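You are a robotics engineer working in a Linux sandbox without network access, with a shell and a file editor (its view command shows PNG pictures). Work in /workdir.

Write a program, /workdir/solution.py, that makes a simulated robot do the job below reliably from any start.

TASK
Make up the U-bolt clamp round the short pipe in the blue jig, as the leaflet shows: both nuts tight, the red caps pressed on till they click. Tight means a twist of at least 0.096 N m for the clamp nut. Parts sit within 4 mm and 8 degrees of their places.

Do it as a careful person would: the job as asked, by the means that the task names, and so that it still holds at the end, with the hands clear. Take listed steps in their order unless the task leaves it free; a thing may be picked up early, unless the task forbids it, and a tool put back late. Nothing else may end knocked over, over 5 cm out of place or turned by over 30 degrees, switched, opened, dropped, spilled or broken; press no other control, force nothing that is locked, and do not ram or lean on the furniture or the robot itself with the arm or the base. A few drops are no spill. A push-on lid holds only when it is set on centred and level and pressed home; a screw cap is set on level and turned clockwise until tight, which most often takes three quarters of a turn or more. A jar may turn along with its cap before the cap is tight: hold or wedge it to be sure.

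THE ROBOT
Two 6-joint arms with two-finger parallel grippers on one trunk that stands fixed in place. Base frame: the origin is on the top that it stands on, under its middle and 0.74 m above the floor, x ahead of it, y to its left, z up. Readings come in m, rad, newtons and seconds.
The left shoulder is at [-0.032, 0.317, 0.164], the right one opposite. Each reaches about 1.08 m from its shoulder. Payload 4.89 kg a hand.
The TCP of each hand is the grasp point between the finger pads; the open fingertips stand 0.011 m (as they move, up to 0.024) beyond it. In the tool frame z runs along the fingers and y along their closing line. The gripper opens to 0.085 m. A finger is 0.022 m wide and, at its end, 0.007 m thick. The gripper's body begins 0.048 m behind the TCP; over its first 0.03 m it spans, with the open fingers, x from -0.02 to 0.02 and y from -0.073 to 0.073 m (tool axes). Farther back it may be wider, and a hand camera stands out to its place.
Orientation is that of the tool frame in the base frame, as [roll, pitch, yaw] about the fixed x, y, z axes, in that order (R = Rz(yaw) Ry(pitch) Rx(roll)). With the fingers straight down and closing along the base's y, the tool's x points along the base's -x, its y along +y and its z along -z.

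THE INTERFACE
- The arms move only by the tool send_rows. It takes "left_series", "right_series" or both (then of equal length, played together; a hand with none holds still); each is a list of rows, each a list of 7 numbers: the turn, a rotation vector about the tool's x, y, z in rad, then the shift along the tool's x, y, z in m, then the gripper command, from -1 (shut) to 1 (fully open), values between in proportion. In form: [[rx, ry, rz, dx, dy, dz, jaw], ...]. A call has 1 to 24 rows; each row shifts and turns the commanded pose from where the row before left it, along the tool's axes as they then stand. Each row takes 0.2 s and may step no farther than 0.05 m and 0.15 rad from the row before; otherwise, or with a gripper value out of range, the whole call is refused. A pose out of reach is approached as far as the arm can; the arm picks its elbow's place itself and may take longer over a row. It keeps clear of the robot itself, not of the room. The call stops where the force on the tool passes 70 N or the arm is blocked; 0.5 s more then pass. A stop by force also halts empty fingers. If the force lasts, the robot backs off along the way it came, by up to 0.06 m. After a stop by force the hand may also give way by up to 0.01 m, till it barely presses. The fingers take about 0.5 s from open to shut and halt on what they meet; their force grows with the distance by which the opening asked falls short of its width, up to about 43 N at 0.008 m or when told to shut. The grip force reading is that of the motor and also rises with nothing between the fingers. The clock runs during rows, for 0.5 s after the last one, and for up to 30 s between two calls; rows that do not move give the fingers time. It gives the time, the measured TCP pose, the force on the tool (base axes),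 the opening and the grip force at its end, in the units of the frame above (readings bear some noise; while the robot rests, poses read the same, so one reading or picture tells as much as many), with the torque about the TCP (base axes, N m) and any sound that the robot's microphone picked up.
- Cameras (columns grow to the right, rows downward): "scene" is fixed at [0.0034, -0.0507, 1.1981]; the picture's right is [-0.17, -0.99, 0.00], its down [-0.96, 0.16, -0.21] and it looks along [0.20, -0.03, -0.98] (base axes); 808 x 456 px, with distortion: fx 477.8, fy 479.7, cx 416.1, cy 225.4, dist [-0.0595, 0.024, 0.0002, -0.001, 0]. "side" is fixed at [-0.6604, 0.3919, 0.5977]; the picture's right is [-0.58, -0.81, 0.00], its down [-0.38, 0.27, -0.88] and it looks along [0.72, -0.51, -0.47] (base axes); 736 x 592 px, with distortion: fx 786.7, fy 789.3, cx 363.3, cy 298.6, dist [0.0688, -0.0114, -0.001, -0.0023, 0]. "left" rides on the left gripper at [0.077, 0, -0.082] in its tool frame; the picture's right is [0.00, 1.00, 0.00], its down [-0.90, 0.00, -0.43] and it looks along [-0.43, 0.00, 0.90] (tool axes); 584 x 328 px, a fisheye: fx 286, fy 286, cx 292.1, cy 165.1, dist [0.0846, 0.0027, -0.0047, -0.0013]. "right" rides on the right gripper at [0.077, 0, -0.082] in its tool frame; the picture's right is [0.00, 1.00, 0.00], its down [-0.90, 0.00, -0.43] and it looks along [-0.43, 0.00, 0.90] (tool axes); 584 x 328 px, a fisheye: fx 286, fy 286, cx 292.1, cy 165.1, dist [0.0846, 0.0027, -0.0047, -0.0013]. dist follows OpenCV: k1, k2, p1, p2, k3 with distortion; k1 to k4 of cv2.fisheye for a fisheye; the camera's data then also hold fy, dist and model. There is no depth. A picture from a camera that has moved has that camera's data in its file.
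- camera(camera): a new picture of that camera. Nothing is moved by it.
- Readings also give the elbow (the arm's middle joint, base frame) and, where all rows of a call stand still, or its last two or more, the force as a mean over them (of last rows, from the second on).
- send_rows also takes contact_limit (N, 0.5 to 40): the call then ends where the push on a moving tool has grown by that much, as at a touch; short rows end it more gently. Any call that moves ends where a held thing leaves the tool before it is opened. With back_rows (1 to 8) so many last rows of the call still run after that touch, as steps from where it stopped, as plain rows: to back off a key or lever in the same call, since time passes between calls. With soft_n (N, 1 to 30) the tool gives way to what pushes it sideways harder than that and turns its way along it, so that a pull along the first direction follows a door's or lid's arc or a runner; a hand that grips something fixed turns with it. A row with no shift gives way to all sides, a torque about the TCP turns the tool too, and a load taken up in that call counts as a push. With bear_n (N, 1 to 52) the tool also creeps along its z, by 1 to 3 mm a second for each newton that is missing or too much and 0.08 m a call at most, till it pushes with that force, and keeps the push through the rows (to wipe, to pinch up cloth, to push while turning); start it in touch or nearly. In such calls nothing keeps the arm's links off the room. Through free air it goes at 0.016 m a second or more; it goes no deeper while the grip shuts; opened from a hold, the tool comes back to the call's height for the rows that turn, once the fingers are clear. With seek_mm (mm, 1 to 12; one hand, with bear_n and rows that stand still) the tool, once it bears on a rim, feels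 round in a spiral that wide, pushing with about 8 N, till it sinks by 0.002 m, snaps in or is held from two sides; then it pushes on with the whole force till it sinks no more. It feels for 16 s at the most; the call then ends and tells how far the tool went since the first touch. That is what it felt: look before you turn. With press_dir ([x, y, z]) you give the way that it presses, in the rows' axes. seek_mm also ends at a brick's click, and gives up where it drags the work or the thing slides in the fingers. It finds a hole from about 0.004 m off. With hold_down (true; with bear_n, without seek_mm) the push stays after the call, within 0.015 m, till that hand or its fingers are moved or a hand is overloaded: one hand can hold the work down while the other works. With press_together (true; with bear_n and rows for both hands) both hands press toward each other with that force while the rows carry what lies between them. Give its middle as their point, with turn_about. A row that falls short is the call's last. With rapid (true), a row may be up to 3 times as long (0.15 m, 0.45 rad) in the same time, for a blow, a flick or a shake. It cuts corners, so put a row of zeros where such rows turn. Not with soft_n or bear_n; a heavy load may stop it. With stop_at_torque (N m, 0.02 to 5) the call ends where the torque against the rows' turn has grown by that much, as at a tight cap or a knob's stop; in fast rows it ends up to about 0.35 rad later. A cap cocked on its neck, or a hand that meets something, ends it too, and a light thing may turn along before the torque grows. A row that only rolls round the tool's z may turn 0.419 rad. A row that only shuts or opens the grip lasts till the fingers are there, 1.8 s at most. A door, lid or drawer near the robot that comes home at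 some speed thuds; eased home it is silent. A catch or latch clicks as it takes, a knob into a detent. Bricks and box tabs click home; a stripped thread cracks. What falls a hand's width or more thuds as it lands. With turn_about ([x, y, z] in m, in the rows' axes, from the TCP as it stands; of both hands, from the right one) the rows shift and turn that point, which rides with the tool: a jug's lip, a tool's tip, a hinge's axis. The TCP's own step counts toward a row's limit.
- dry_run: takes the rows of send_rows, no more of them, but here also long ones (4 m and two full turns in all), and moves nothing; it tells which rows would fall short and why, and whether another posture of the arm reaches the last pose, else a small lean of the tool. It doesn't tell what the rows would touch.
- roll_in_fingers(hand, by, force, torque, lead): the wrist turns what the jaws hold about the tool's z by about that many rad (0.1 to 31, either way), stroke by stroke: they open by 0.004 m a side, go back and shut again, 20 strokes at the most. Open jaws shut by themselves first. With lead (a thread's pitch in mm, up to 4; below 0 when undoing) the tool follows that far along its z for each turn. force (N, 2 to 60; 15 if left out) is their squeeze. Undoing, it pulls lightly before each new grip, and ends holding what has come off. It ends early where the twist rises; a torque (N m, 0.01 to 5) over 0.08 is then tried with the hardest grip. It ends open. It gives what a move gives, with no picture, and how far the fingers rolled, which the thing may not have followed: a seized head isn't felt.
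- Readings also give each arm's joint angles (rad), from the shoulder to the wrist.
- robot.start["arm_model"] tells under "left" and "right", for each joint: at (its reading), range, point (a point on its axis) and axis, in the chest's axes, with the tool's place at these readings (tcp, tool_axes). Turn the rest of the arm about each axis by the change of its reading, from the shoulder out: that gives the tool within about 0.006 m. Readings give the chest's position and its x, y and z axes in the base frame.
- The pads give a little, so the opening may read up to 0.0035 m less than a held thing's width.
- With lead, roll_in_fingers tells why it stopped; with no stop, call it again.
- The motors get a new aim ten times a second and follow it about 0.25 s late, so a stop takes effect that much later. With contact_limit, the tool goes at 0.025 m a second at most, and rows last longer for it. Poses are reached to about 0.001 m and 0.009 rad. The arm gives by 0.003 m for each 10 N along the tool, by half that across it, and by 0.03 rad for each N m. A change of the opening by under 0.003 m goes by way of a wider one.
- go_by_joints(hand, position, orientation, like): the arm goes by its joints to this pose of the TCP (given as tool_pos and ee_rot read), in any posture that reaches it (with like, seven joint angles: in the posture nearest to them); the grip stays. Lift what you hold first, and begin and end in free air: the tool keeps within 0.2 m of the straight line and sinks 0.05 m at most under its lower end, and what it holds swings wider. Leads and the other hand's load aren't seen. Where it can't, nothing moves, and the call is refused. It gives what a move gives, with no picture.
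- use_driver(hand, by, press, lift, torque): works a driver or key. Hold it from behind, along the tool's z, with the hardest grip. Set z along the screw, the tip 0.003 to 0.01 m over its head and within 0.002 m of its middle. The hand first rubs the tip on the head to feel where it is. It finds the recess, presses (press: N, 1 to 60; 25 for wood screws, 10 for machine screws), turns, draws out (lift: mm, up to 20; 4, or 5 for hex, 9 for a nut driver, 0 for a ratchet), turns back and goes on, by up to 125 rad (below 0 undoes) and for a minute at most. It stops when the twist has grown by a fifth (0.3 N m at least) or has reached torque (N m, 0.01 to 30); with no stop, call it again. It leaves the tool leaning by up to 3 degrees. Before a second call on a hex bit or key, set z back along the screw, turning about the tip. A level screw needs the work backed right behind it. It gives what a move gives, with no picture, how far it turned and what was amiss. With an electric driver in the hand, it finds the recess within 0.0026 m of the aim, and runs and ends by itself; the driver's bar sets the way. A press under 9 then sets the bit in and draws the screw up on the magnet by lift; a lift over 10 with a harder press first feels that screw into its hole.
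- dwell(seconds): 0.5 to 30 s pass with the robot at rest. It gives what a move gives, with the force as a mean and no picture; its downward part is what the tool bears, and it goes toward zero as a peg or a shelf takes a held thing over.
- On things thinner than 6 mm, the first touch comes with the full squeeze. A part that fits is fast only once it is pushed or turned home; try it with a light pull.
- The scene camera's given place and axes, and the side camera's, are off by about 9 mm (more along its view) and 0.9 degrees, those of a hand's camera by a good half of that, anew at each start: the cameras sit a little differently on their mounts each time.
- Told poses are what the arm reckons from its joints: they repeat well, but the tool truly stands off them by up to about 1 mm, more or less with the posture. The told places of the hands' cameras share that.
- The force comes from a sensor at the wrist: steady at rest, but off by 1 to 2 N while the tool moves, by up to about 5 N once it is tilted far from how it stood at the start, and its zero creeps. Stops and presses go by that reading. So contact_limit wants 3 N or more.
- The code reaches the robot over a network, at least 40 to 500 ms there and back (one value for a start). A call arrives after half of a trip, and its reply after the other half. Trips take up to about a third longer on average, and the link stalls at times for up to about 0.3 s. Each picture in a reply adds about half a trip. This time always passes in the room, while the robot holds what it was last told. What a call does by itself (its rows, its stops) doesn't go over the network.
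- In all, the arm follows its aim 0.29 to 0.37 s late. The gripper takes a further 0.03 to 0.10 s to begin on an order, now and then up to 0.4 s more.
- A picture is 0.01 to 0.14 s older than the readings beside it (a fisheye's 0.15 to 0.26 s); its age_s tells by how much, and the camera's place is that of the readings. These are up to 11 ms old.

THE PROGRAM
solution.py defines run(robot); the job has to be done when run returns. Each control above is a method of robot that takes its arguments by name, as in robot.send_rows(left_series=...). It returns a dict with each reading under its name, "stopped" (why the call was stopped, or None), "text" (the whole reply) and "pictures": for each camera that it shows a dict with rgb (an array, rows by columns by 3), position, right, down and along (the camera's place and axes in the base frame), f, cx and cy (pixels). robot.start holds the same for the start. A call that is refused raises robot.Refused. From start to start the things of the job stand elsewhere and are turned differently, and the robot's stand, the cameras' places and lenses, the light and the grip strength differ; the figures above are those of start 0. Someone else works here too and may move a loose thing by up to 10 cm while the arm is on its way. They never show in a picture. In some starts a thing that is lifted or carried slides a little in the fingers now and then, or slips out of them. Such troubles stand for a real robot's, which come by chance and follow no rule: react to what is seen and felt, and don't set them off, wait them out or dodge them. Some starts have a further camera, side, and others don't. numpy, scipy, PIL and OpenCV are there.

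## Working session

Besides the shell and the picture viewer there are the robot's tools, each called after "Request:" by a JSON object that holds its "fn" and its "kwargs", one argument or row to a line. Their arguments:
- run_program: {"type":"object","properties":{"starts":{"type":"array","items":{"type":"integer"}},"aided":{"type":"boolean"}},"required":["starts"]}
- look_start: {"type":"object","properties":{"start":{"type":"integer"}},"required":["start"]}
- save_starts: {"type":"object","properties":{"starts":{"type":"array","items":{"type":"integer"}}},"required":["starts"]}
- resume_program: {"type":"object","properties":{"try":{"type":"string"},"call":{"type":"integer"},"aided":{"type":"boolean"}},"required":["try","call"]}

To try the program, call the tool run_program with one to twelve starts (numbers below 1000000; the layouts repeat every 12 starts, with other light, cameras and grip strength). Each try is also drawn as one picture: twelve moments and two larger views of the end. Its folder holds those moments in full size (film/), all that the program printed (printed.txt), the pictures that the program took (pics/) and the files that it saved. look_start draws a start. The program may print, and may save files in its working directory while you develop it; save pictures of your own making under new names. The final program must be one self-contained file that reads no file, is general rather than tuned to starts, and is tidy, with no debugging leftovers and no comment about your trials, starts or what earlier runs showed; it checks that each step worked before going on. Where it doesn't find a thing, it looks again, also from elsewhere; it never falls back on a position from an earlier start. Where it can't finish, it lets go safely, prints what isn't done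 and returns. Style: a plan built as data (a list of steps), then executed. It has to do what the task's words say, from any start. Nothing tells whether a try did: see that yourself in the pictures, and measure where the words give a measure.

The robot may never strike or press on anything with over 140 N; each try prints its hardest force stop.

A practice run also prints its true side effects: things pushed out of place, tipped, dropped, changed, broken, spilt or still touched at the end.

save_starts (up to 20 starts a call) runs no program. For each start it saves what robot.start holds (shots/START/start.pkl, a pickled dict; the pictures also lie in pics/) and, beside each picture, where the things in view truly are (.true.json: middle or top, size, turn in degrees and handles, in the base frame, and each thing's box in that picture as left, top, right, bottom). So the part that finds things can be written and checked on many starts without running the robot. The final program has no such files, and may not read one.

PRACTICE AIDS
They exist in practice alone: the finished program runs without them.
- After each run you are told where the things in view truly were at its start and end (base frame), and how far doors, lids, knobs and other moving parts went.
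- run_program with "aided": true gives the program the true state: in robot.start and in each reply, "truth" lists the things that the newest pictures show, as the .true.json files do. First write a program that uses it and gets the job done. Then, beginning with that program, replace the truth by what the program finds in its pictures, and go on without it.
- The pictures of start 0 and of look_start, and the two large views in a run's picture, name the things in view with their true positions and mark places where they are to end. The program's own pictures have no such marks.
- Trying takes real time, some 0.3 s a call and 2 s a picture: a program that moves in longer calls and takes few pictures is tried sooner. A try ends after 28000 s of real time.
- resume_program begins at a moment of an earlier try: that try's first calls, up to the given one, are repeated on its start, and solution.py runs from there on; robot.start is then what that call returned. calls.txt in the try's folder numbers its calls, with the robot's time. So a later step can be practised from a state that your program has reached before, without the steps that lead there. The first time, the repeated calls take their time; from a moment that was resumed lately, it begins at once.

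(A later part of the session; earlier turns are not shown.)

```bash
cd /workdir && wc -l src/*.py && cat src/g_handling.py
```

```text
  121 src/a_geometry.py
  337 src/b_shapes.py
  299 src/c_vision.py
  229 src/d_motion.py
  193 src/e_arm.py
  196 src/f_bench.py
  253 src/g_handling.py
  253 src/h_task.py
 1881 total


# ---------------------------------------------------------------- handling

HEADROOM, HOVER_HEIGHT, STAND_OFF, SQUEEZE = 0.026, 0.15, 0.045, 0.011
TILTS = PI / 32 * np.array([-8, -6, -4, -3, -2, 0, 2, 3, 4, 6, 8])
ASIDES = MM * np.array([-8, -6, -4, 0, 4, 6, 8])
BEND = frame(0.041 * Z)


@dataclass
class Grasp:
    """A way to take a thing.

    local is the tool's pose in the frame of the thing, once that is spun about its z. Unless the
    grasp is final, the thing is put down again in the pose rest, at some better place.
    """
    thing: Thing
    hold: Hold
    spin: float
    local: np.ndarray
    rest: np.ndarray
    final: bool
    arm: Arm = None
    roomy: bool = True

    @property
    def tool(self):
        return self.thing.pose @ turned(Z, self.spin) @ self.local

    @property
    def width(self):
        return self.hold.span * MM

    @property
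    def opening(self):
        return self.width + (0.017 if self.roomy else 0.008)

    @property
    def hover(self):
        return at_height(self.tool, max(HOVER_HEIGHT, self.tool[2, 3] + STAND_OFF + 0.03))

    def possible(self):
        arm, near = self.arm, moved(self.tool, STAND_OFF * Z)
        margins = (0.003, 0.018) if self.roomy else ()
        if not arm.can_descend(self.tool, self.opening, [self.thing], *margins):
            return False
        sight = Sight(arm, near, arm.screens(near, self.opening, backward(arm.hand, near)[0]))
        return sight.displays(self.thing, arm.bench.hiding(self.thing), 0.7)


def grasps(thing):
    """Ways to take a thing, each with its cost: tilted, off centre or shallow ones cost more.

    The dearest are those that only move a tumbled thing as it lies.
    """
    kind, better = thing.kind, thing.rest
    for hold, spin, tilt, aside, as_it_lies in itertools.product(
            kind.holds, turns(kind.folds), TILTS, ASIDES,
            {False, not (thing.upright or thing.fallen)}):
        local, makeshift = hold.tool(tilt, aside), hold is not kind.holds[0]
        final = not makeshift and (kind is UBOLT or not (tilt or aside))
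        pose = thing.pose @ turned(Z, spin)
        rest = moved(pose, -thing.centre * (1, 1, 0)) if as_it_lies else better
        tools = np.array([pose] + [rest] * (not final)) @ local
        if tools[0, 2, 2] < -0.65 and tools[-1, 2, 2] < -0.5 and abs(tools[0, 2, 1]) < 0.6:
            half = hold.span * MM / 2
            tips = carry(tools, corners((-0.011, 0.011), (-half, half), [fingertip(2 * half)]))
            short = max(0, *(tips[..., 2].min(1) - 0.5 * MM) / tools[:, 2, 2])
            if short < (hold.depth + 0.5) * MM:
                cost = (70 * (not final) + 40 * makeshift + 80 * as_it_lies + 20 * tilt ** 2
                        + 40 * tools[0, 2, 2] + 800 * abs(aside) + 4000 * short)
                yield cost, Grasp(thing, hold, spin, local @ frame(-short * Z), rest, final)


def choose_grasp(bench, step):
    """The cheapest possible grasp of a part for this step, unlike any that has failed."""
    options = []
    for thing in bench.known(step.kind):
        for (cost, grasp), arm in itertools.product(grasps(thing), bench.arms):
            tool = grasp.tool
            cost += arm.effort(tool)[0] + 25 * max(length(tool[:3, 3] - arm_root(arm.hand)) - 0.5, 0)
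            for shift, turn in (difference(tool, failed) for failed in bench.failed):
                cost += 60 * np.exp(-length(shift) / 0.012 - length(turn * (5, 5, 0.5)))
            if np.isfinite(cost):
                options += [(cost + 12 * (not roomy), replace(grasp, arm=arm, roomy=roomy))
                            for roomy in (True, False)]
    for _, grasp in sorted(options, key=lambda option: option[0]):
        if (grasp.possible() and (not grasp.final or seats(grasp.arm, step, grasp.local))
                and grasp.arm.may_descend(grasp.hover, grasp.tool, grasp.opening)):
            return grasp
    for thing in bench.known(step.kind):
        bench.forget(thing)
    raise Setback(f'neither hand can get at the {step.kind.name}')


def seats(arm, step, hold):
    """The poses of the step's seat that the arm can reach with this hold, the nearest first."""
    poses = [arm.jig @ step.seat @ turned(Z, yaw) for yaw in turns(2)]
    work = [*arm.bench.known(JIG), *arm.bench.mounted.values()]
    poses = [pose for pose in poses if arm.can_descend(pose @ hold, step.kind.width + 0.012, work)]
    return sorted(poses, key=lambda pose: arm.effort(pose @ hold)[0])


def pick_up(grasp):
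    """Come down on a thing, looking twice on the way, grip it and lift it."""
    arm, thing, bench = grasp.arm, grasp.thing, grasp.arm.bench
    arm.opening = grasp.opening
    bench.failed.append(grasp.tool)
    arm.travel(grasp.hover)
    for _ in range(2):
        bench.review(arm.look())
        if thing not in bench.things:
            raise Setback(f'the {thing.kind.name} is not where it was seen')
        if arm.feel(moved(grasp.tool, STAND_OFF * Z), 5):
            raise Setback(f'something is in the way to the {thing.kind.name}')
    arm.settle(moved(grasp.tool, (STAND_OFF - 0.005) * Z))
    bench.views = []
    if arm.feel(grasp.tool) and arm.tool[2, 3] > grasp.tool[2, 3] + 0.002:
        raise Setback(f'the fingers met something over the {thing.kind.name}')
    close_on(grasp)
    if not -0.003 < arm.read('opening') - grasp.width < 0.002:
        bench.forget(thing)
        raise Setback(f'the fingers did not close squarely on the {thing.kind.name}')
    bench.failed.pop()
    bench.things.remove(thing)
    arm.grasp, arm.load = grasp, Thing(thing.kind, thing.pose @ turned(Z, grasp.spin))
    arm.grip = inverse(at_height(grasp.tool, arm.tool[2, 3])) @ arm.load.pose
    arm.glide(moved(arm.aim, 0.02 * Z), 0.006)
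    arm.rise(carrying(arm, arm.load.pose)[2, 3])


def close_on(grasp):
    """Grip a thing; to get hold of a flat one, the fingertips must bear on the bench."""
    arm, flat = grasp.arm, grasp.thing.centre[2] < 0.003
    if flat:
        arm.glide(moved(arm.aim, -0.0045 * Z), 0.002)
    arm.jaws(grasp.width - (0.004 if flat else SQUEEZE))


def carrying(arm, pose, headroom=HEADROOM):
    """The tool's pose that holds the load over this pose, so much higher than the work."""
    lift = arm.bench.top + headroom - arm.load.kind.underside(pose)
    return moved(pose, lift * Z) @ inverse(arm.grip)


def lower(arm, pose):
    """Feel the load straight down to the pose; returns how far above it the load has stopped.

    Where it rubs on the way, the hand goes on from where that has pushed it to.
    """
    force, pace = (7, 0.003) if arm.load.kind.large else (3, 0.0015)
    left = (arm.tool @ arm.grip - pose)[2, 3]
    for _ in range(8):
        arm.feel(moved(arm.aim, -(left + 0.004) * Z), force, pace)
        before, left = left, (arm.tool @ arm.grip - pose)[2, 3]
        if left < 0.003 or before - left < 0.5 * MM or pose[2, 3] + left > arm.bench.top - 0.004:
            break
    return left


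def measure_grip(arm, view, felt=False):
    """See how the load sits in the fingers now.

    A picture does not tell how far off the load is. Unless that has just been felt, a small
    shift is taken to be across the fingers, and a large one to be a slide along them.
    """
    kind, held = arm.load.kind, np.array(arm.grasp.hold.point) * MM
    shifts = [0 * X, 1.5 * X, -1.5 * X, -3 * X] + [z * Z for z in range(4, 25 if kind.large else 9, 3)]
    starts = [view.tool @ frame(shift * MM) @ arm.grip for shift in shifts]
    if arm.load.fallen:
        starts += [view.tool @ moved(arm.grip @ frame(held), turn=swing * Y) @ frame(-held)
                   for swing in np.arange(-0.8, 0.81, 0.08)]
    slack = [0.003, 0.0003, 0, 0, 0.04 * kind.large, 0.03 * (kind is UBOLT)]
    pose, backing = best_fit(view, kind.shape, starts, slack, axes=view.tool[:3, :3])
    if backing > 0.33:
        grip = inverse(view.tool) @ pose
        shift, ray = carry(grip, held) - [carry(arm.grip, held), arm.mount[:3, 3]]
        across, along = (ray * shift[axis] / ray[axis] for axis in (2, 0))
        slid = not felt and (shift - across)[0] > 1.8 * MM
        arm.grip = moved(grip, -(along if slid else across))


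def measure_studs(arm, view):
    """How the U-bolt's tips stand off their place, as a motion.

    The loose U-bolt has some play in the jig, and the tight clamp can roll about the pipe.
    """
    upright = arm.jig @ BEND
    starts, slack = around(upright, 0.0012), [0.001, 0.002, 0, 0, 0, 0.02]
    if arm.load.kind is CAP:
        starts = [upright @ turned(X, roll) for roll in np.linspace(-0.1, 0.1, 9)]
        slack = [0.001, 0, 0, 0.04, 0, 0.02]
    screens = arm.load.kind.shape.solids_at(view.tool @ arm.grip)
    screens += [solid for thing in arm.bench.mounted.values() if thing.kind in (NUT, CAP)
                for solid in thing.solids]
    pose, backing = best_fit(view, STUD_TIPS, starts, slack, screens, reaches=(3, 2, 1.5))
    return pose @ inverse(upright) if backing > 0.4 else np.eye(4)


def free_place(arm):
    """A clear place on the bench where the load can be put down, and taken again properly."""
    bench, kind, start = arm.bench, arm.load.kind, arm.load.centre
    rest, spots = arm.grasp.rest, bench.grid(0.025)
    lying = Thing(kind, rest)
    if lying.tipping:
        lying.pose = kind.resting()
        rest = moved(rest, (carry(lying.pose - rest, -kind.radius * X)[0], 0, 0))
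    room = solid_distances(spots + 0.004 * Z, bench.solids()).min(1)
    needed = length(carry(lying.pose, kind.shape.vertices)[:, :2]).max() + 0.012
    spots = spots[(room > needed) & (spots[:, 0] > 0.1)]
    again = [grasp.tool for _, grasp in sorted(grasps(lying), key=lambda option: option[0])[:2]]
    fits = functools.partial(arm.can_descend, opening=min(kind.width + 0.025, FULLY_OPEN), roomy=True)
    for spot in sorted(spots, key=lambda spot: length(spot - bench.middle) + length(spot - start)):
        places = np.array([frame(spot, yaw * Z) for yaw in turns(12)])
        tools = places @ rest @ inverse(arm.grip)
        for row in arm.effort(tools).argsort():
            if fits(tools[row]) and any(map(fits, places[row] @ again)):
                return places[row] @ rest
    raise Setback(f'there is no free place for the {kind.name}')


def put_down(arm, pose):
    thing = Thing(arm.load.kind, pose)
    arm.travel(carrying(arm, pose))
    if arm.load.upright:
        measure_grip(arm, arm.look())
    arm.feel(moved(pose, 0.012 * Z) @ inverse(arm.grip))
    lower(arm, pose)
    if thing.tipping:
        arm.bench.lose(thing, thing.centre)
    else:
        arm.bench.things.append(thing)
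    arm.bench.failed.clear()
    arm.release(arm.grasp.width + 0.012)
    arm.rise(HOVER_HEIGHT)


def fetch(bench, step):
    """Get the step's part into a hand, upright; an awkward one goes by way of a free place."""
    kind = step.kind
    for _ in range(12):
        arm = next((arm for arm in bench.arms if arm.load), None)
        if arm and arm.grasp.final:
            return arm
        if arm:
            put_down(arm, free_place(arm))
        elif bench.search(LOOSE, lambda: bench.known(kind), bench.last_seen.get(kind)):
            pick_up(choose_grasp(bench, step))
        else:
            bench.tumbled.add(kind)
            raise Setback(f'no {kind.name} is to be seen')
    raise Setback(f'the {kind.name} could not be taken upright')
```

```bash
cd /workdir && cat src/h_task.py && cat dev/ed.py dev/case.py dev/drops.py
```

```text
# ---------------------------------------------------------------- the job

ATTEMPTS = 10
PITCH = 1.75 * MM
NUT_HOME, NUT_HEIGHT, CAP_TOP = 0.0745, 0.01, 0.1026
SNUG, TIGHT = 0.07, 0.18
POKES = MM * np.array([0 * X, 0 * X, X, -X, Y, -Y, 2 * X, -2 * X])


@dataclass(eq=False)
class Step:
    """One step of the job. place is where its part sits (mm) and yaw its turn, in the jig's frame."""
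    name: str
    action: object
    kind: Kind = None
    place: tuple = (0, 0, 0)
    yaw: float = 0.0

    @property
    def seat(self):
        return frame(np.array(self.place) * MM, self.yaw * Z)


def find_jig(bench, step):
    for arm in bench.arms:
        if not arm.parked:
            arm.rise(OVERVIEW_HEIGHT)
    fixtures = LEAFLET, JIG
    if not bench.search(fixtures, lambda: not any(map(bench.missing, fixtures)),
                        bench.middle + 0.15 * X, height=OVERVIEW_HEIGHT):
        raise Setback('the jig or the leaflet is not to be seen')
    for arm in sorted(bench.arms, key=lambda arm: arm.parked):
        if arm.jig is None:
            for view in bench.calibrate(arm):
                bench.review(view)


def find_parts(bench, step):
    bench.search(LOOSE, lambda: not any(map(bench.missing, LOOSE)))
    absent = [kind.name for kind in LOOSE if kind.holds and bench.missing(kind)]
    if absent:
        raise Setback('not to be seen: ' + ', '.join(absent))


def mount(bench, step):
    if step not in bench.mounted:
        arm = fetch(bench, step)
        bench.working_on = step.place
        insert(arm, step)
    inspect(bench, step)


def insert(arm, step):
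    """Line the load up by sight and feel it down onto its seat; try a little aside if it balks."""
    bench, kind, felt = arm.bench, step.kind, False
    for poke in POKES:
        seat = nearest_seat(arm, step, inverse(arm.grip))
        arm.travel(carrying(arm, seat) @ frame(0.03 * Y * (kind in (PIPE, SADDLE))))
        view = arm.look()
        measure_grip(arm, view, felt)
        aim = moved(line_up(arm, view, seat), poke)
        arm.glide(carrying(arm, aim))
        arm.settle(carrying(arm, aim, 0.008))
        left = lower(arm, aim)
        if left < 0.0045:
            bench.mounted[step] = Thing(kind, aim)
            arm.release(kind.width + 0.012)
            arm.rise(HOVER_HEIGHT)
            return
        excess = aim[2, 3] + left - bench.top
        felt = excess > 1.5 * MM
        if felt:
            arm.grip = moved(arm.grip, -excess * arm.tool[2, :3])
        arm.rise(carrying(arm, aim)[2, 3])
    arm.grasp.final = kind is UBOLT
    raise Setback(f'the {kind.name} does not go down onto its seat')


def line_up(arm, view, seat):
    """Where to aim the load. The pipe is held by one end and rocks toward the other as it lands."""
    aim = seat if arm.load.kind is UBOLT else measure_studs(arm, view) @ seat
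    if arm.load.kind is PIPE:
        return aim @ frame(((inverse(aim) @ seat)[0, 3] - 1.5 * MM) * X)
    return aim


def nearest_seat(arm, step, hold):
    for seat in seats(arm, step, hold):
        return seat
    raise Setback(f'the {arm.hand} hand cannot reach the place of the {step.kind.name}')


def inspect(bench, step):
    """Look, from several sides if need be, whether the step's part lies on its seat."""
    arm, thing = bench.working_arm, bench.mounted[step]
    arm.opening = FULLY_OPEN
    for tool in sorted(bench.jig_lookouts(arm), key=lambda tool: arm.effort(tool)[0]):
        arm.travel(tool)
        slack = [0.002, 0.002, 0.001, 0, 0, 0 if thing.kind.folds == ROUND else 0.05]
        view, screens = arm.look(), bench.solids(thing)
        pose, backing = best_fit(view, thing.kind.shape, around(thing.pose, 0.0015), slack, screens,
                                 reaches=(3, 2, 1.5))
        if (backing > 0.42 and view.coloured(thing.kind, pose, screens)
                and length(difference(pose, thing.pose)[0]) < 0.004):
            return
    del bench.mounted[step]
    bench.lose(thing, thing.centre)
    raise Setback(f'the {thing.kind.name} does not lie on its seat')


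def stand_over(bench, step, opening):
    """Bring the empty hand over the step's stud; returns the arm and its pose there."""
    arm = bench.working_arm
    tool = at_height(nearest_seat(arm, step, step.kind.holds[0].tool()) @ DOWN, HOVER_HEIGHT)
    arm.opening = opening
    arm.travel(tool)
    return arm, tool


def screw(bench, step, angle, torque):
    """Turn a nut by the angle, or till it resists. Returns whether it stood fast."""
    arm, tool = stand_over(bench, step, NUT.width + 0.012)
    reach = fingertip(NUT.width)
    working = at_height(tool, NUT_HOME + 0.0015 + PITCH * angle / (2 * PI) + reach)
    arm.settle(at_height(tool, STUD_HEIGHT + 0.003 + reach))
    if arm.feel(working) and arm.tool[2, 3] > working[2, 3] + 0.002:
        raise Setback('the fingers do not go down beside the nut')
    rolled, resisted = arm.roll(angle, torque, PITCH)
    if arm.read('opening') < NUT.width + 0.006:
        raise Setback('there is no nut between the fingers')
    if resisted:
        arm.glide(at_height(arm.aim, NUT_HOME + NUT_HEIGHT + 0.004 + reach))
        arm.jaws(NUT.width - 0.0045)
        if arm.read('opening') > NUT.width - 0.0025:
            raise Setback('the nut binds before it is down')
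        arm.jaws(NUT.width + 0.012)
        bench.mounted[step].pose = at_height(bench.mounted[step].pose, NUT_HOME)
    arm.rise(HOVER_HEIGHT)
    return resisted and rolled < 0.5


def run_down(bench, step):
    for angle, nut in itertools.product((16, 15), bench.mounted):
        if nut.kind is NUT:
            screw(bench, nut, angle, SNUG)


def tighten(bench, step):
    """Turn the nuts by turns, so that the saddle stays level, till neither gives any more."""
    for _ in range(6):
        if all([screw(bench, nut, 4, TIGHT) for nut in bench.mounted if nut.kind is NUT]):
            return
    raise Setback('the nuts do not come tight')


def press_cap(bench, step):
    """Press on the cap with the shut fingertips till its click is heard."""
    top, bench.working_on = CAP_TOP + fingertip(MM), step.place
    for force in (9, 16, 25):
        arm, tool = stand_over(bench, step, MM)
        arm.settle(at_height(tool, top + 0.01))
        arm.feel(at_height(tool, top - 0.006), 3, 0.0015)
        arm.press(force)
        if step.place in bench.clicked:
            return
    raise Setback('the cap does not click')


def set_upright(bench, step):
    """The clamp can roll in the jig: nudge it to and fro between the open fingers, ever less."""
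    arm, tool = stand_over(bench, step, FULLY_OPEN)
    astride = at_height(tool, CAP_TOP - 0.008 + fingertip(FULLY_OPEN))
    arm.settle(moved(astride, 0.016 * Z))
    if arm.feel(astride):
        raise Setback('the fingers do not go down beside the caps')
    for sway in (11, -10.2, 9.4, -8.6, 7.8, 0):
        arm.glide(astride @ frame(sway * MM * Y), 0.002)
    arm.rise(HOVER_HEIGHT)
    view = arm.look()
    for seat in (arm.jig @ done.seat for done in bench.mounted if done.kind is CAP):
        cap = bench.match(view, Thing(CAP, seat), ())
        if cap.support < 0.4 or abs((inverse(seat) @ cap.pose)[1, 3]) > 0.0025:
            raise Setback('the clamp does not stand upright')


def stand_back(bench, step):
    for arm in bench.arms:
        arm.park()
    if not all(arm.parked for arm in bench.arms):
        raise Setback('a hand is not clear')


PLAN = [
    Step('find the jig', find_jig),
    Step('find the parts', find_parts),
    Step('stand the U-bolt in the jig', mount, UBOLT, (0, 0, 7)),
    Step('lay the pipe between its legs', mount, PIPE, (0, 0, 20.5)),
    Step('put the saddle over the legs', mount, SADDLE, (0, 0, 55), PI / 2),
    Step('put on the left washer', mount, WASHER, (0, 28, 71.5)),
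    Step('put on the right washer', mount, WASHER, (0, -28, 71.5)),
    Step('put on the left nut', mount, NUT, (0, 28, 85)),
    Step('put on the right nut', mount, NUT, (0, -28, 85)),
    Step('run both nuts down', run_down),
    Step('tighten both nuts', tighten),
    Step('put on the left cap', mount, CAP, (0, 28, 88)),
    Step('put on the right cap', mount, CAP, (0, -28, 88)),
    Step('press the left cap till it clicks', press_cap, CAP, (0, 28, 88)),
    Step('press the right cap till it clicks', press_cap, CAP, (0, -28, 88)),
    Step('set the clamp upright', set_upright, CAP, (0, 0, 88)),
    Step('clear the hands', stand_back),
]


def back_off(bench):
    """Let go of whatever is not properly held, and draw the hands up out of the work."""
    for arm in bench.arms:
        if arm.load:
            arm.rise(carrying(arm, arm.aim @ arm.grip)[2, 3])
        elif arm.aim[2, 3] < HOVER_HEIGHT:
            arm.release(arm.read('opening') + 0.008 * (arm.read('grasp_force') > 3))
            arm.rise(HOVER_HEIGHT)


def give_up(bench, step):
    """Put back what is in a hand, and clear the hands."""
    for arm in bench.arms:
        if arm.load:
            put_down(arm, arm.load.pose)
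    stand_back(bench, step)


def carry_out(bench, step):
    for attempt in range(ATTEMPTS):
        try:
            if attempt:
                back_off(bench)
            step.action(bench, step)
            return True
        except Setback as setback:
            print(f'{step.name}: {setback}')
    return False


def run(robot):
    bench = Bench(robot)
    for done, step in enumerate(PLAN):
        if not carry_out(bench, step):
            carry_out(bench, Step('let go', give_up))
            print('Not done: ' + '; '.join(step.name for step in PLAN[done:-1] or [step]))
            return
    print('The clamp is made up: both nuts are tight and both caps have clicked.')
def sub(f,a,b):
    s=open(f).read(); assert a in s,(f,a); open(f,'w').write(s.replace(a,b,1))
def between(f,a,b,new):
    s=open(f).read(); i=s.index(a); j=s.index(b,i); open(f,'w').write(s[:i]+new+s[j:])
G,S,V,M,A,B,H,T=('/workdir/src/'+n+'.py' for n in 'a_geometry b_shapes c_vision d_motion e_arm f_bench g_handling h_task'.split())
def run(robot):
    d,n={'56':('038_start56',403),'54':('038_start54',611)}[os.getcwd().split('start')[-1]]
    b=rebuilt(robot,d,n); b.things=[t for t in b.things if t.kind is not CAP]; b.lose(Thing(CAP,np.eye(4)),b.arms[1].tool[:3,3])
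    go_on(b,'put on the right cap')
# development only: lets each part fall once on its way, to practise the recovery
Dev.drop=None; Dev.armed=False; Dev.rng=np.random.default_rng(int(os.getcwd().split('/')[-1].replace('_start','')) if '_start' in os.getcwd() else 0)
_send=Arm.send
def send(s,poses,**o):
    if s.load and Dev.drop is not None and not o:
        prev=s.aim
        for i,p in enumerate(poses):
            Dev.drop-=length((p[:3,3]-prev[:3,3])[:2]); prev=p
            if Dev.drop<0 and i<21:
                Dev.drop=None; part=poses[:i+3]; rows=rows_between(s.aim,part,s.opening)
                for r in rows[i:]: r[6]=min(1,2*(s.grasp.width+.008)/.085-1)
                s.call('send_rows',**{f'{s.hand}_series':rows}); s.aim=s.tool
                log('DROP',s.load.kind.name,((p[:3,3]-s.jig[:3,3])*1000).round())
                return _send(s,[s.aim])
    return _send(s,poses,**o)
Arm.send=send
_carry2=carry_out
def carry_out(b,step):
    Dev.drop=None; Dev.armed=step.action is mount and step.kind.name in DROPPED
    return _carry2(b,step)
_pick2=pick_up
def pick_up(g):
    if Dev.armed and g.final: Dev.armed=False; Dev.drop=Dev.rng.uniform(.1,.9)*length((g.tool-g.arm.jig)[:2,3])
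    return _pick2(g)
DROPPED='U-bolt pipe saddle'
```

```bash
cd /workdir && cat src/e_arm.py src/f_bench.py
```

```text
# ---------------------------------------------------------------- driving an arm

CLICKS = 'click', 'snap'


class Arm:
    """One arm: its readings, its moves, its camera and what it holds."""

    def __init__(self, bench, hand):
        self.bench, self.hand = bench, hand
        self.aim, self.opening = self.tool, FULLY_OPEN
        self.lens = self.picture()
        self.mount = self.told_mount = inverse(self.tool) @ self.camera_pose(self.lens)
        self.jig = self.load = self.grasp = self.grip = None

    def read(self, name):
        return self.bench.readings[f'{self.hand}_{name}']

    @property
    def tool(self):
        turn = Rotation.from_euler('xyz', self.read('ee_rot')).as_rotvec()
        return frame(self.read('tool_pos'), turn)

    @property
    def joints(self):
        return np.delete(self.read('joint angles'), 2)

    @property
    def other(self):
        return next(arm for arm in self.bench.arms if arm is not self)

    @property
    def parked(self):
        return np.abs(self.joints - PARKED[self.hand]).max() < 0.15

    def effort(self, tools):
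        """How much moving it takes to get to each of these poses."""
        way = np.abs((backward(self.hand, tools) - self.joints) * JOINT_COST).sum(1)
        return way + (0 if self.other.parked else 3)

    def can_descend(self, tool, opening, without=(), gap=0.5 * MM, berth=0.007):
        """Whether the hand can come straight down to this pose, past all but these things."""
        joints = backward(self.hand, [moved(tool, rise * Z) for rise in np.linspace(0, 0.125, 6)])
        if np.isnan(joints).any():
            return False
        space = replace(self.bench.space(self, opening, without=without), gap=gap, berth=berth)
        return space.clearance(joints).min() > 0

    def may_descend(self, hover, tool, opening):
        """Whether the robot itself would let the hand go down from the one pose to the other."""
        self.other.park()
        self.jaws(opening)
        way = next(self.ways_to(backward(self.hand, hover)[0]), None)
        return way and self.may_follow(way + [tool @ frame(0.004 * Z)])

    def may_follow(self, poses):
        rows = self.rows(poses[:-2:len(poses) // 22 + 1] + poses[-2:])
        return 'fall short' not in self.call('dry_run', **rows)['text']

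    def call(self, control, **arguments):
        try:
            reply = getattr(self.bench.robot, control)(**arguments)
        except self.bench.robot.Refused as refusal:
            self.aim = self.tool
            raise Setback(f'the robot refused a move: {refusal}') from refusal
        self.bench.readings.update(reply)
        if any(word in str(reply.get('heard')) for word in CLICKS):
            self.bench.clicked.add(self.bench.working_on)
        return reply

    def rows(self, poses):
        return {f'{self.hand}_series': rows_between(self.aim, poses, self.opening)}

    def send(self, poses, **options):
        """Go through the poses. Returns whether a guarded move ended at a touch."""
        for first in range(0, len(poses), 24):
            part = poses[first:first + 24]
            reply = self.call('send_rows', **self.rows(part), **options)
            short = length(difference(part[-1], self.tool)[0]) > 0.012 and 'bear_n' not in options
            astray = reply['stopped'] or 'bear_n' in options or 'out of reach' in reply['text']
            self.aim = self.tool if astray or short else part[-1]
            self.check_load()
            if reply['stopped'] and 'as much as was asked' in reply['stopped']:
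                return True
            if reply['stopped'] or short:
                raise Setback(reply['stopped'] or f'the {self.hand} arm fell short')
        return False

    def check_load(self):
        if self.load and self.read('opening') < 0.4 * self.grasp.width + 0.6 * self.opening:
            thing, self.load = self.load, None
            self.bench.lose(thing, self.tool[:3, 3])
            raise Setback(f'the {thing.kind.name} slipped out of the fingers')

    def glide(self, goal, step=0.025):
        self.send(straight(self.aim, goal, step) + [goal])

    def feel(self, goal, force=4, step=0.004):
        """Move straight and slowly; returns whether something was touched on the way."""
        return self.send(straight(self.aim, goal, step) + [goal], contact_limit=force)

    def settle(self, goal):
        """Go to the goal, then take out what is left of the error."""
        self.glide(goal)
        for _ in range(3):
            error = difference(self.tool, goal)[0]
            if length(error * (1, 1, 0.5)) < 0.45 * MM:
                break
            self.glide(moved(self.aim, error - 0.3 * MM * unit(error)))
        self.aim = goal
        if length(difference(self.tool, goal)[0]) > 0.002:
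            self.aim = self.tool
            raise Setback(f'the {self.hand} arm fell short')

    def rise(self, height):
        self.glide(moved(self.aim, max(height - self.aim[2, 3], 0) * Z))

    def jaws(self, opening):
        self.opening = opening
        self.send([self.aim])

    def release(self, opening):
        self.load = None
        self.jaws(min(opening, FULLY_OPEN))

    def press(self, force):
        """Bear on what the fingers touch, and draw back."""
        self.send([self.aim] * 8, bear_n=force)
        self.glide(moved(self.aim, 0.03 * Z))
        self.aim = self.tool

    def roll(self, angle, torque, pitch):
        """Screw on what is between the fingers. Returns how far, and whether it met the torque."""
        reply = self.call('roll_in_fingers', hand=self.hand, by=angle, torque=torque, lead=pitch / MM)
        self.aim = self.tool
        return reply['fingers rolled'], 'torque asked for' in (reply['stopped'] or '')

    def ways_to(self, goal):
        """Ways to these joint angles: with the usual berth, then a wide one, then a narrow one."""
        opening = max(self.opening, self.read('opening'))
        space = self.bench.space(self, opening, travelling=True, other=self.other.joints)
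        for berth, rounds in ((space.berth, 150), (0.055, 150), (0.012, 600)):
            route = replace(space, berth=berth).route(self.joints, goal, rounds)
            if route:
                yield poses_along(self.hand, route)

    def follow(self, goal):
        way = None
        for way in self.ways_to(goal):
            if len(way) < 6 or self.may_follow(way):
                break
        if not way:
            raise Setback(f'the {self.hand} arm has no clear way')
        self.send(way)
        self.aim = self.tool

    def park(self):
        if not self.parked:
            self.follow(PARKED[self.hand])

    def travel(self, tool):
        self.other.park()
        self.follow(backward(self.hand, tool)[0])

    def picture(self):
        return self.bench.robot.camera(camera=self.hand)['pictures'][self.hand]

    @staticmethod
    def camera_pose(picture):
        axes = np.column_stack([picture['right'], picture['down'], picture['along']])
        return frame(picture['position'], Rotation.from_matrix(axes).as_rotvec())

    def screens(self, tool, opening, joints):
        """The parts of the robot that may stand in this camera's way."""
        own = capsule_solids(arm_capsules(self.hand, joints)[:3])
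        return fingers_shape(opening).solids_at(tool) + own + STANDING[self.other.hand]

    def look(self):
        picture, tool = self.picture(), self.tool
        tool[:3, :3] = (self.camera_pose(picture) @ inverse(self.told_mount))[:3, :3]
        screens = self.screens(tool, self.read('opening'), self.joints)
        return View(self, tool, screens, picture['rgb'])


STANDING = {hand: capsule_solids(np.vstack([MAST[:4], arm_capsules(hand, joints)[:3]]))
            for hand, joints in PARKED.items()}


def over(place, height, yaw, tilt=0.0):
    """A tool pose with the fingers down, tilted about their closing line."""
    return frame((place[0], place[1], height), yaw * Z) @ DOWN @ turned(Y, tilt)


# ---------------------------------------------------------------- the bench

OVERVIEW_HEIGHT, SEARCH_HEIGHT = 0.37, 0.2
JIG_HEIGHT, STUD_HEIGHT = 0.058, 0.096
NARROW = 0.004


class Bench:
    """The two arms, and what is known of the things in front of them."""

    def __init__(self, robot):
        self.robot, self.readings = robot, dict(robot.start)
        self.arms = [Arm(self, hand) for hand in HANDS]
        self.things, self.mounted, self.last_seen, self.tumbled = [], {}, {}, set()
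        self.views, self.failed, self.clicked, self.working_on = [], [], set(), None

    @property
    def working_arm(self):
        return min(self.arms, key=lambda arm: arm.parked)

    def known(self, kind):
        return [thing for thing in self.things if thing.kind is kind]

    @property
    def everything(self):
        return self.things + list(self.mounted.values())

    def missing(self, kind):
        loads = [arm.load for arm in self.arms if arm.load]
        return sum(thing.kind is kind for thing in self.everything + loads) < kind.count

    def solids(self, *without):
        return [solid for thing in self.everything if thing not in without for solid in thing.solids]

    def lose(self, thing, place):
        self.last_seen[thing.kind] = place
        self.tumbled.add(thing.kind)

    @property
    def middle(self):
        return next((jig.pose[:3, 3] for jig in self.known(JIG)), 0.15 * X - 0.1 * Y)

    @property
    def top(self):
        """The height of the work in the jig."""
        return STUD_HEIGHT if self.mounted else JIG_HEIGHT

    def grid(self, step):
        """Points all over the work area, which lies round the jig."""
        ticks = np.arange(-0.24 + step / 2, 0.33, step), np.arange(-0.45 + step / 2, 0.52, step)
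        return self.middle + corners(*ticks, [0])

    def space(self, arm, opening, travelling=False, without=(), other=None):
        """The arm's obstacles. On a journey it also keeps above whatever may have been moved."""
        x, y, _ = self.middle
        room = [beyond(Y, y + 0.615), beyond(X, x + 0.45),
                hull(corners((x - 0.02, 1), (-1.5, y - 0.53), (0, 0.27))),
                hull(corners((-0.1, 1), (-1.5, y - 0.53), (0, 0.06)))]
        room += next((leaflet.solids for leaflet in self.known(LEAFLET)),
                     [hull(corners((0.25, 1), (-0.6, 0.6), (0, 0.28)))])
        other = PARKED[arm.other.hand] if other is None else other
        capsules = np.vstack([MAST, arm_capsules(arm.other.hand, other)])
        balls = hand_balls(opening)
        if not travelling:
            things = self.solids(*without) + [beyond(-Z, 0.004)]
            return Space(arm.hand, balls, capsules, room, things, 0.5 * MM, 0.007)
        things = [beyond(-Z, -0.1 if self.missing(UBOLT) else -0.05),
                  hull(self.middle + corners((-0.042, 0.042), (-0.046, 0.046), (0, self.top + 0.004)))]
        things += [solid for kind in (UBOLT, PIPE) for t in self.known(kind) for solid in t.solids]
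        if arm.load:
            points = carry(arm.grip, arm.load.kind.shape.vertices)
            balls = np.vstack([balls, np.insert(points[::len(points) // 50 + 1], 3, 0, axis=1)])
        return Space(arm.hand, balls, capsules, room, things, 0.012, 0.03)

    def match(self, view, thing, screens):
        """Fit a thing that rests near its pose."""
        if thing.fallen:
            return fit_fallen(self.views, thing, screens)
        return fit_resting(view, thing, screens, thing.kind is UBOLT and UBOLT in self.tumbled)

    def review(self, view, kinds=LOOSE):
        """Bring what is known up to date with a picture."""
        self.views = self.views[-9:] + [view]
        for thing in [thing for thing in self.things if thing.kind in kinds]:
            if thing in self.things and view.displays(thing, self.hiding(thing), 0.65):
                find = self.match(view, thing, self.solids(thing))
                if find.support > 0.55 * thing.kind.support:
                    thing.pose, thing.support = find.pose, find.support
                else:
                    self.forget(thing)
        edge_map = functools.cache(lambda count: view.edge_map(self.solids() if count else ()))
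        for kind in filter(self.missing, kinds):
            guesses = self.guesses(view, kind, edge_map(len(self.things) * (kind not in self.tumbled)))
            finds = [self.match(view, guess, self.solids()) for guess in guesses]
            for find in sorted(finds, key=lambda find: -find.support):
                if (find.support > kind.support and self.missing(kind)
                        and self.plausible(view, find) and self.laden(view, find)):
                    self.things = [thing for thing in self.things if not clash(thing, find)] + [find]

    def forget(self, thing):
        """Drop a thing that is not where it was; its stand may have been moved with it."""
        self.things = [other for other in self.things
                       if other.kind is JIG or not (other is thing or other.bears(thing))]
        self.last_seen[thing.kind] = thing.centre

    def hiding(self, thing):
        """The solids that may hide a thing, apart from those of its own stand."""
        stands = [other for other in self.things if other.bears(thing)]
        return self.solids(thing, *stands)

    def plausible(self, view, find):
        """A find has its colour, is in plain sight, and stands in nothing surer than itself."""
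        if find.fallen:
            return True
        surer = [thing for thing in self.everything
                 if thing.kind not in LOOSE or thing.support >= min(find.support, 0.7)]
        return (view.coloured(find.kind, find.pose, self.solids())
                and view.displays(find, self.hiding(find), 0.78)
                and solid_distances(FEET, find.solids).min() > 0.035
                and not any(clash(thing, find) for thing in surer))

    def laden(self, view, stand):
        """Whether a stand shows one of the parts that must still be on it, if there are any."""
        parts = [part for part in stand.loads if stand.kind is not JIG
                 and self.missing(part.kind) and part.kind not in self.tumbled]
        finds = [self.match(view, part, self.solids() + stand.solids) for part in parts]
        return not parts or any(find.support > find.kind.support for find in finds)

    def guesses(self, view, kind, edge_map):
        """Likely places of such a thing: on the stand made for it, or anywhere on the bench."""
        stands = [thing for thing in self.things if thing.kind is not JIG or kind in self.tumbled]
        sources = [[part.pose for stand in stands for part in stand.loads if part.kind is kind]]
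        if kind in self.tumbled or kind not in (UBOLT, WASHER):
            tumbles = ((),) * (kind is not UBOLT) + kind.tumbles * (kind in self.tumbled)
            sources += [view.proposals(edge_map, kind.shape, kind.lies(*tumble), self.grid(0.07))
                        for tumble in tumbles]
        for poses in sources:
            finds = [Thing(kind, pose) for pose in poses]
            if finds and finds[0].fallen:
                finds.sort(key=lambda find: -view.gleam(kind.shape, find.pose[None])[0])
            yield from itertools.islice((find for find in finds if self.plausible(view, find)), 3)

    def lookouts(self, height):
        """Poses from which either hand can look at the bench."""
        tools = np.array([over(place, height, yaw, 0.25)
                          for place in self.grid(0.1) for yaw in turns(4)])
        for arm in self.arms:
            joints = backward(arm.hand, tools)
            for row in np.flatnonzero(self.space(arm, NARROW, True).clearance(joints) > 0):
                yield Sight(arm, tools[row], arm.screens(tools[row], NARROW, joints[row]))

    def search(self, kinds, enough, near=None, looks=14, height=SEARCH_HEIGHT):
        """Look where most is left unseen, again and again, till enough has been found."""
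        if enough():
            return True
        spots = self.grid(0.035)
        odds = 0.2 + np.exp(-(length(spots - self.middle) / 0.35) ** 2)
        if near is not None:
            odds += 40 * np.exp(-(length((spots - near)[:, :2]) / 0.11) ** 2)
        sights, solids = list(self.lookouts(height)), self.solids()
        cover = np.array([sight.covers(spots, solids) for sight in sights])
        for _ in range(min(looks, len(sights))):
            effort = np.array([sight.arm.effort(sight.tool)[0] for sight in sights])
            best = (cover @ odds / (6 + effort)).argmax()
            arm = sights[best].arm
            arm.opening = NARROW
            arm.travel(sights[best].tool)
            self.review(arm.look(), kinds)
            if enough():
                return True
            odds[cover[best]] *= 0.15
            cover[best] = False
        return False

    def jig_lookouts(self, arm):
        """Poses that show the jig from all round, and in different parts of the picture."""
        space, tools = replace(self.space(arm, FULLY_OPEN, True), berth=0.015), []
        for yaw, side in zip(turns(4), (1, 1, -1, -1)):
            options = [over(self.middle, 0.14, yaw) @ frame((-0.025, side * aside, 0))
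                       for aside in (0.06, -0.06, 0)]
            tools += [tool for tool in options if space.clearance_at(tool)[0] > 0][:1 + (yaw == PI)]
        return tools

    def calibrate(self, arm):
        """Learn how the camera sits on the hand, and the jig's pose; returns the views taken."""
        jig, tools, arm.opening = self.known(JIG)[0], self.jig_lookouts(arm), FULLY_OPEN
        if len(tools) < 3:
            raise Setback(f'the {arm.hand} hand cannot get over the jig')
        views = []
        for tool in sorted(tools, key=lambda tool: backward(arm.hand, tool)[0, 5]):
            arm.travel(tool)
            views.append(arm.look())
        arm.jig = jig.pose = adjust_mount(arm, views, JIG.shape, jig.pose)
        return views
```

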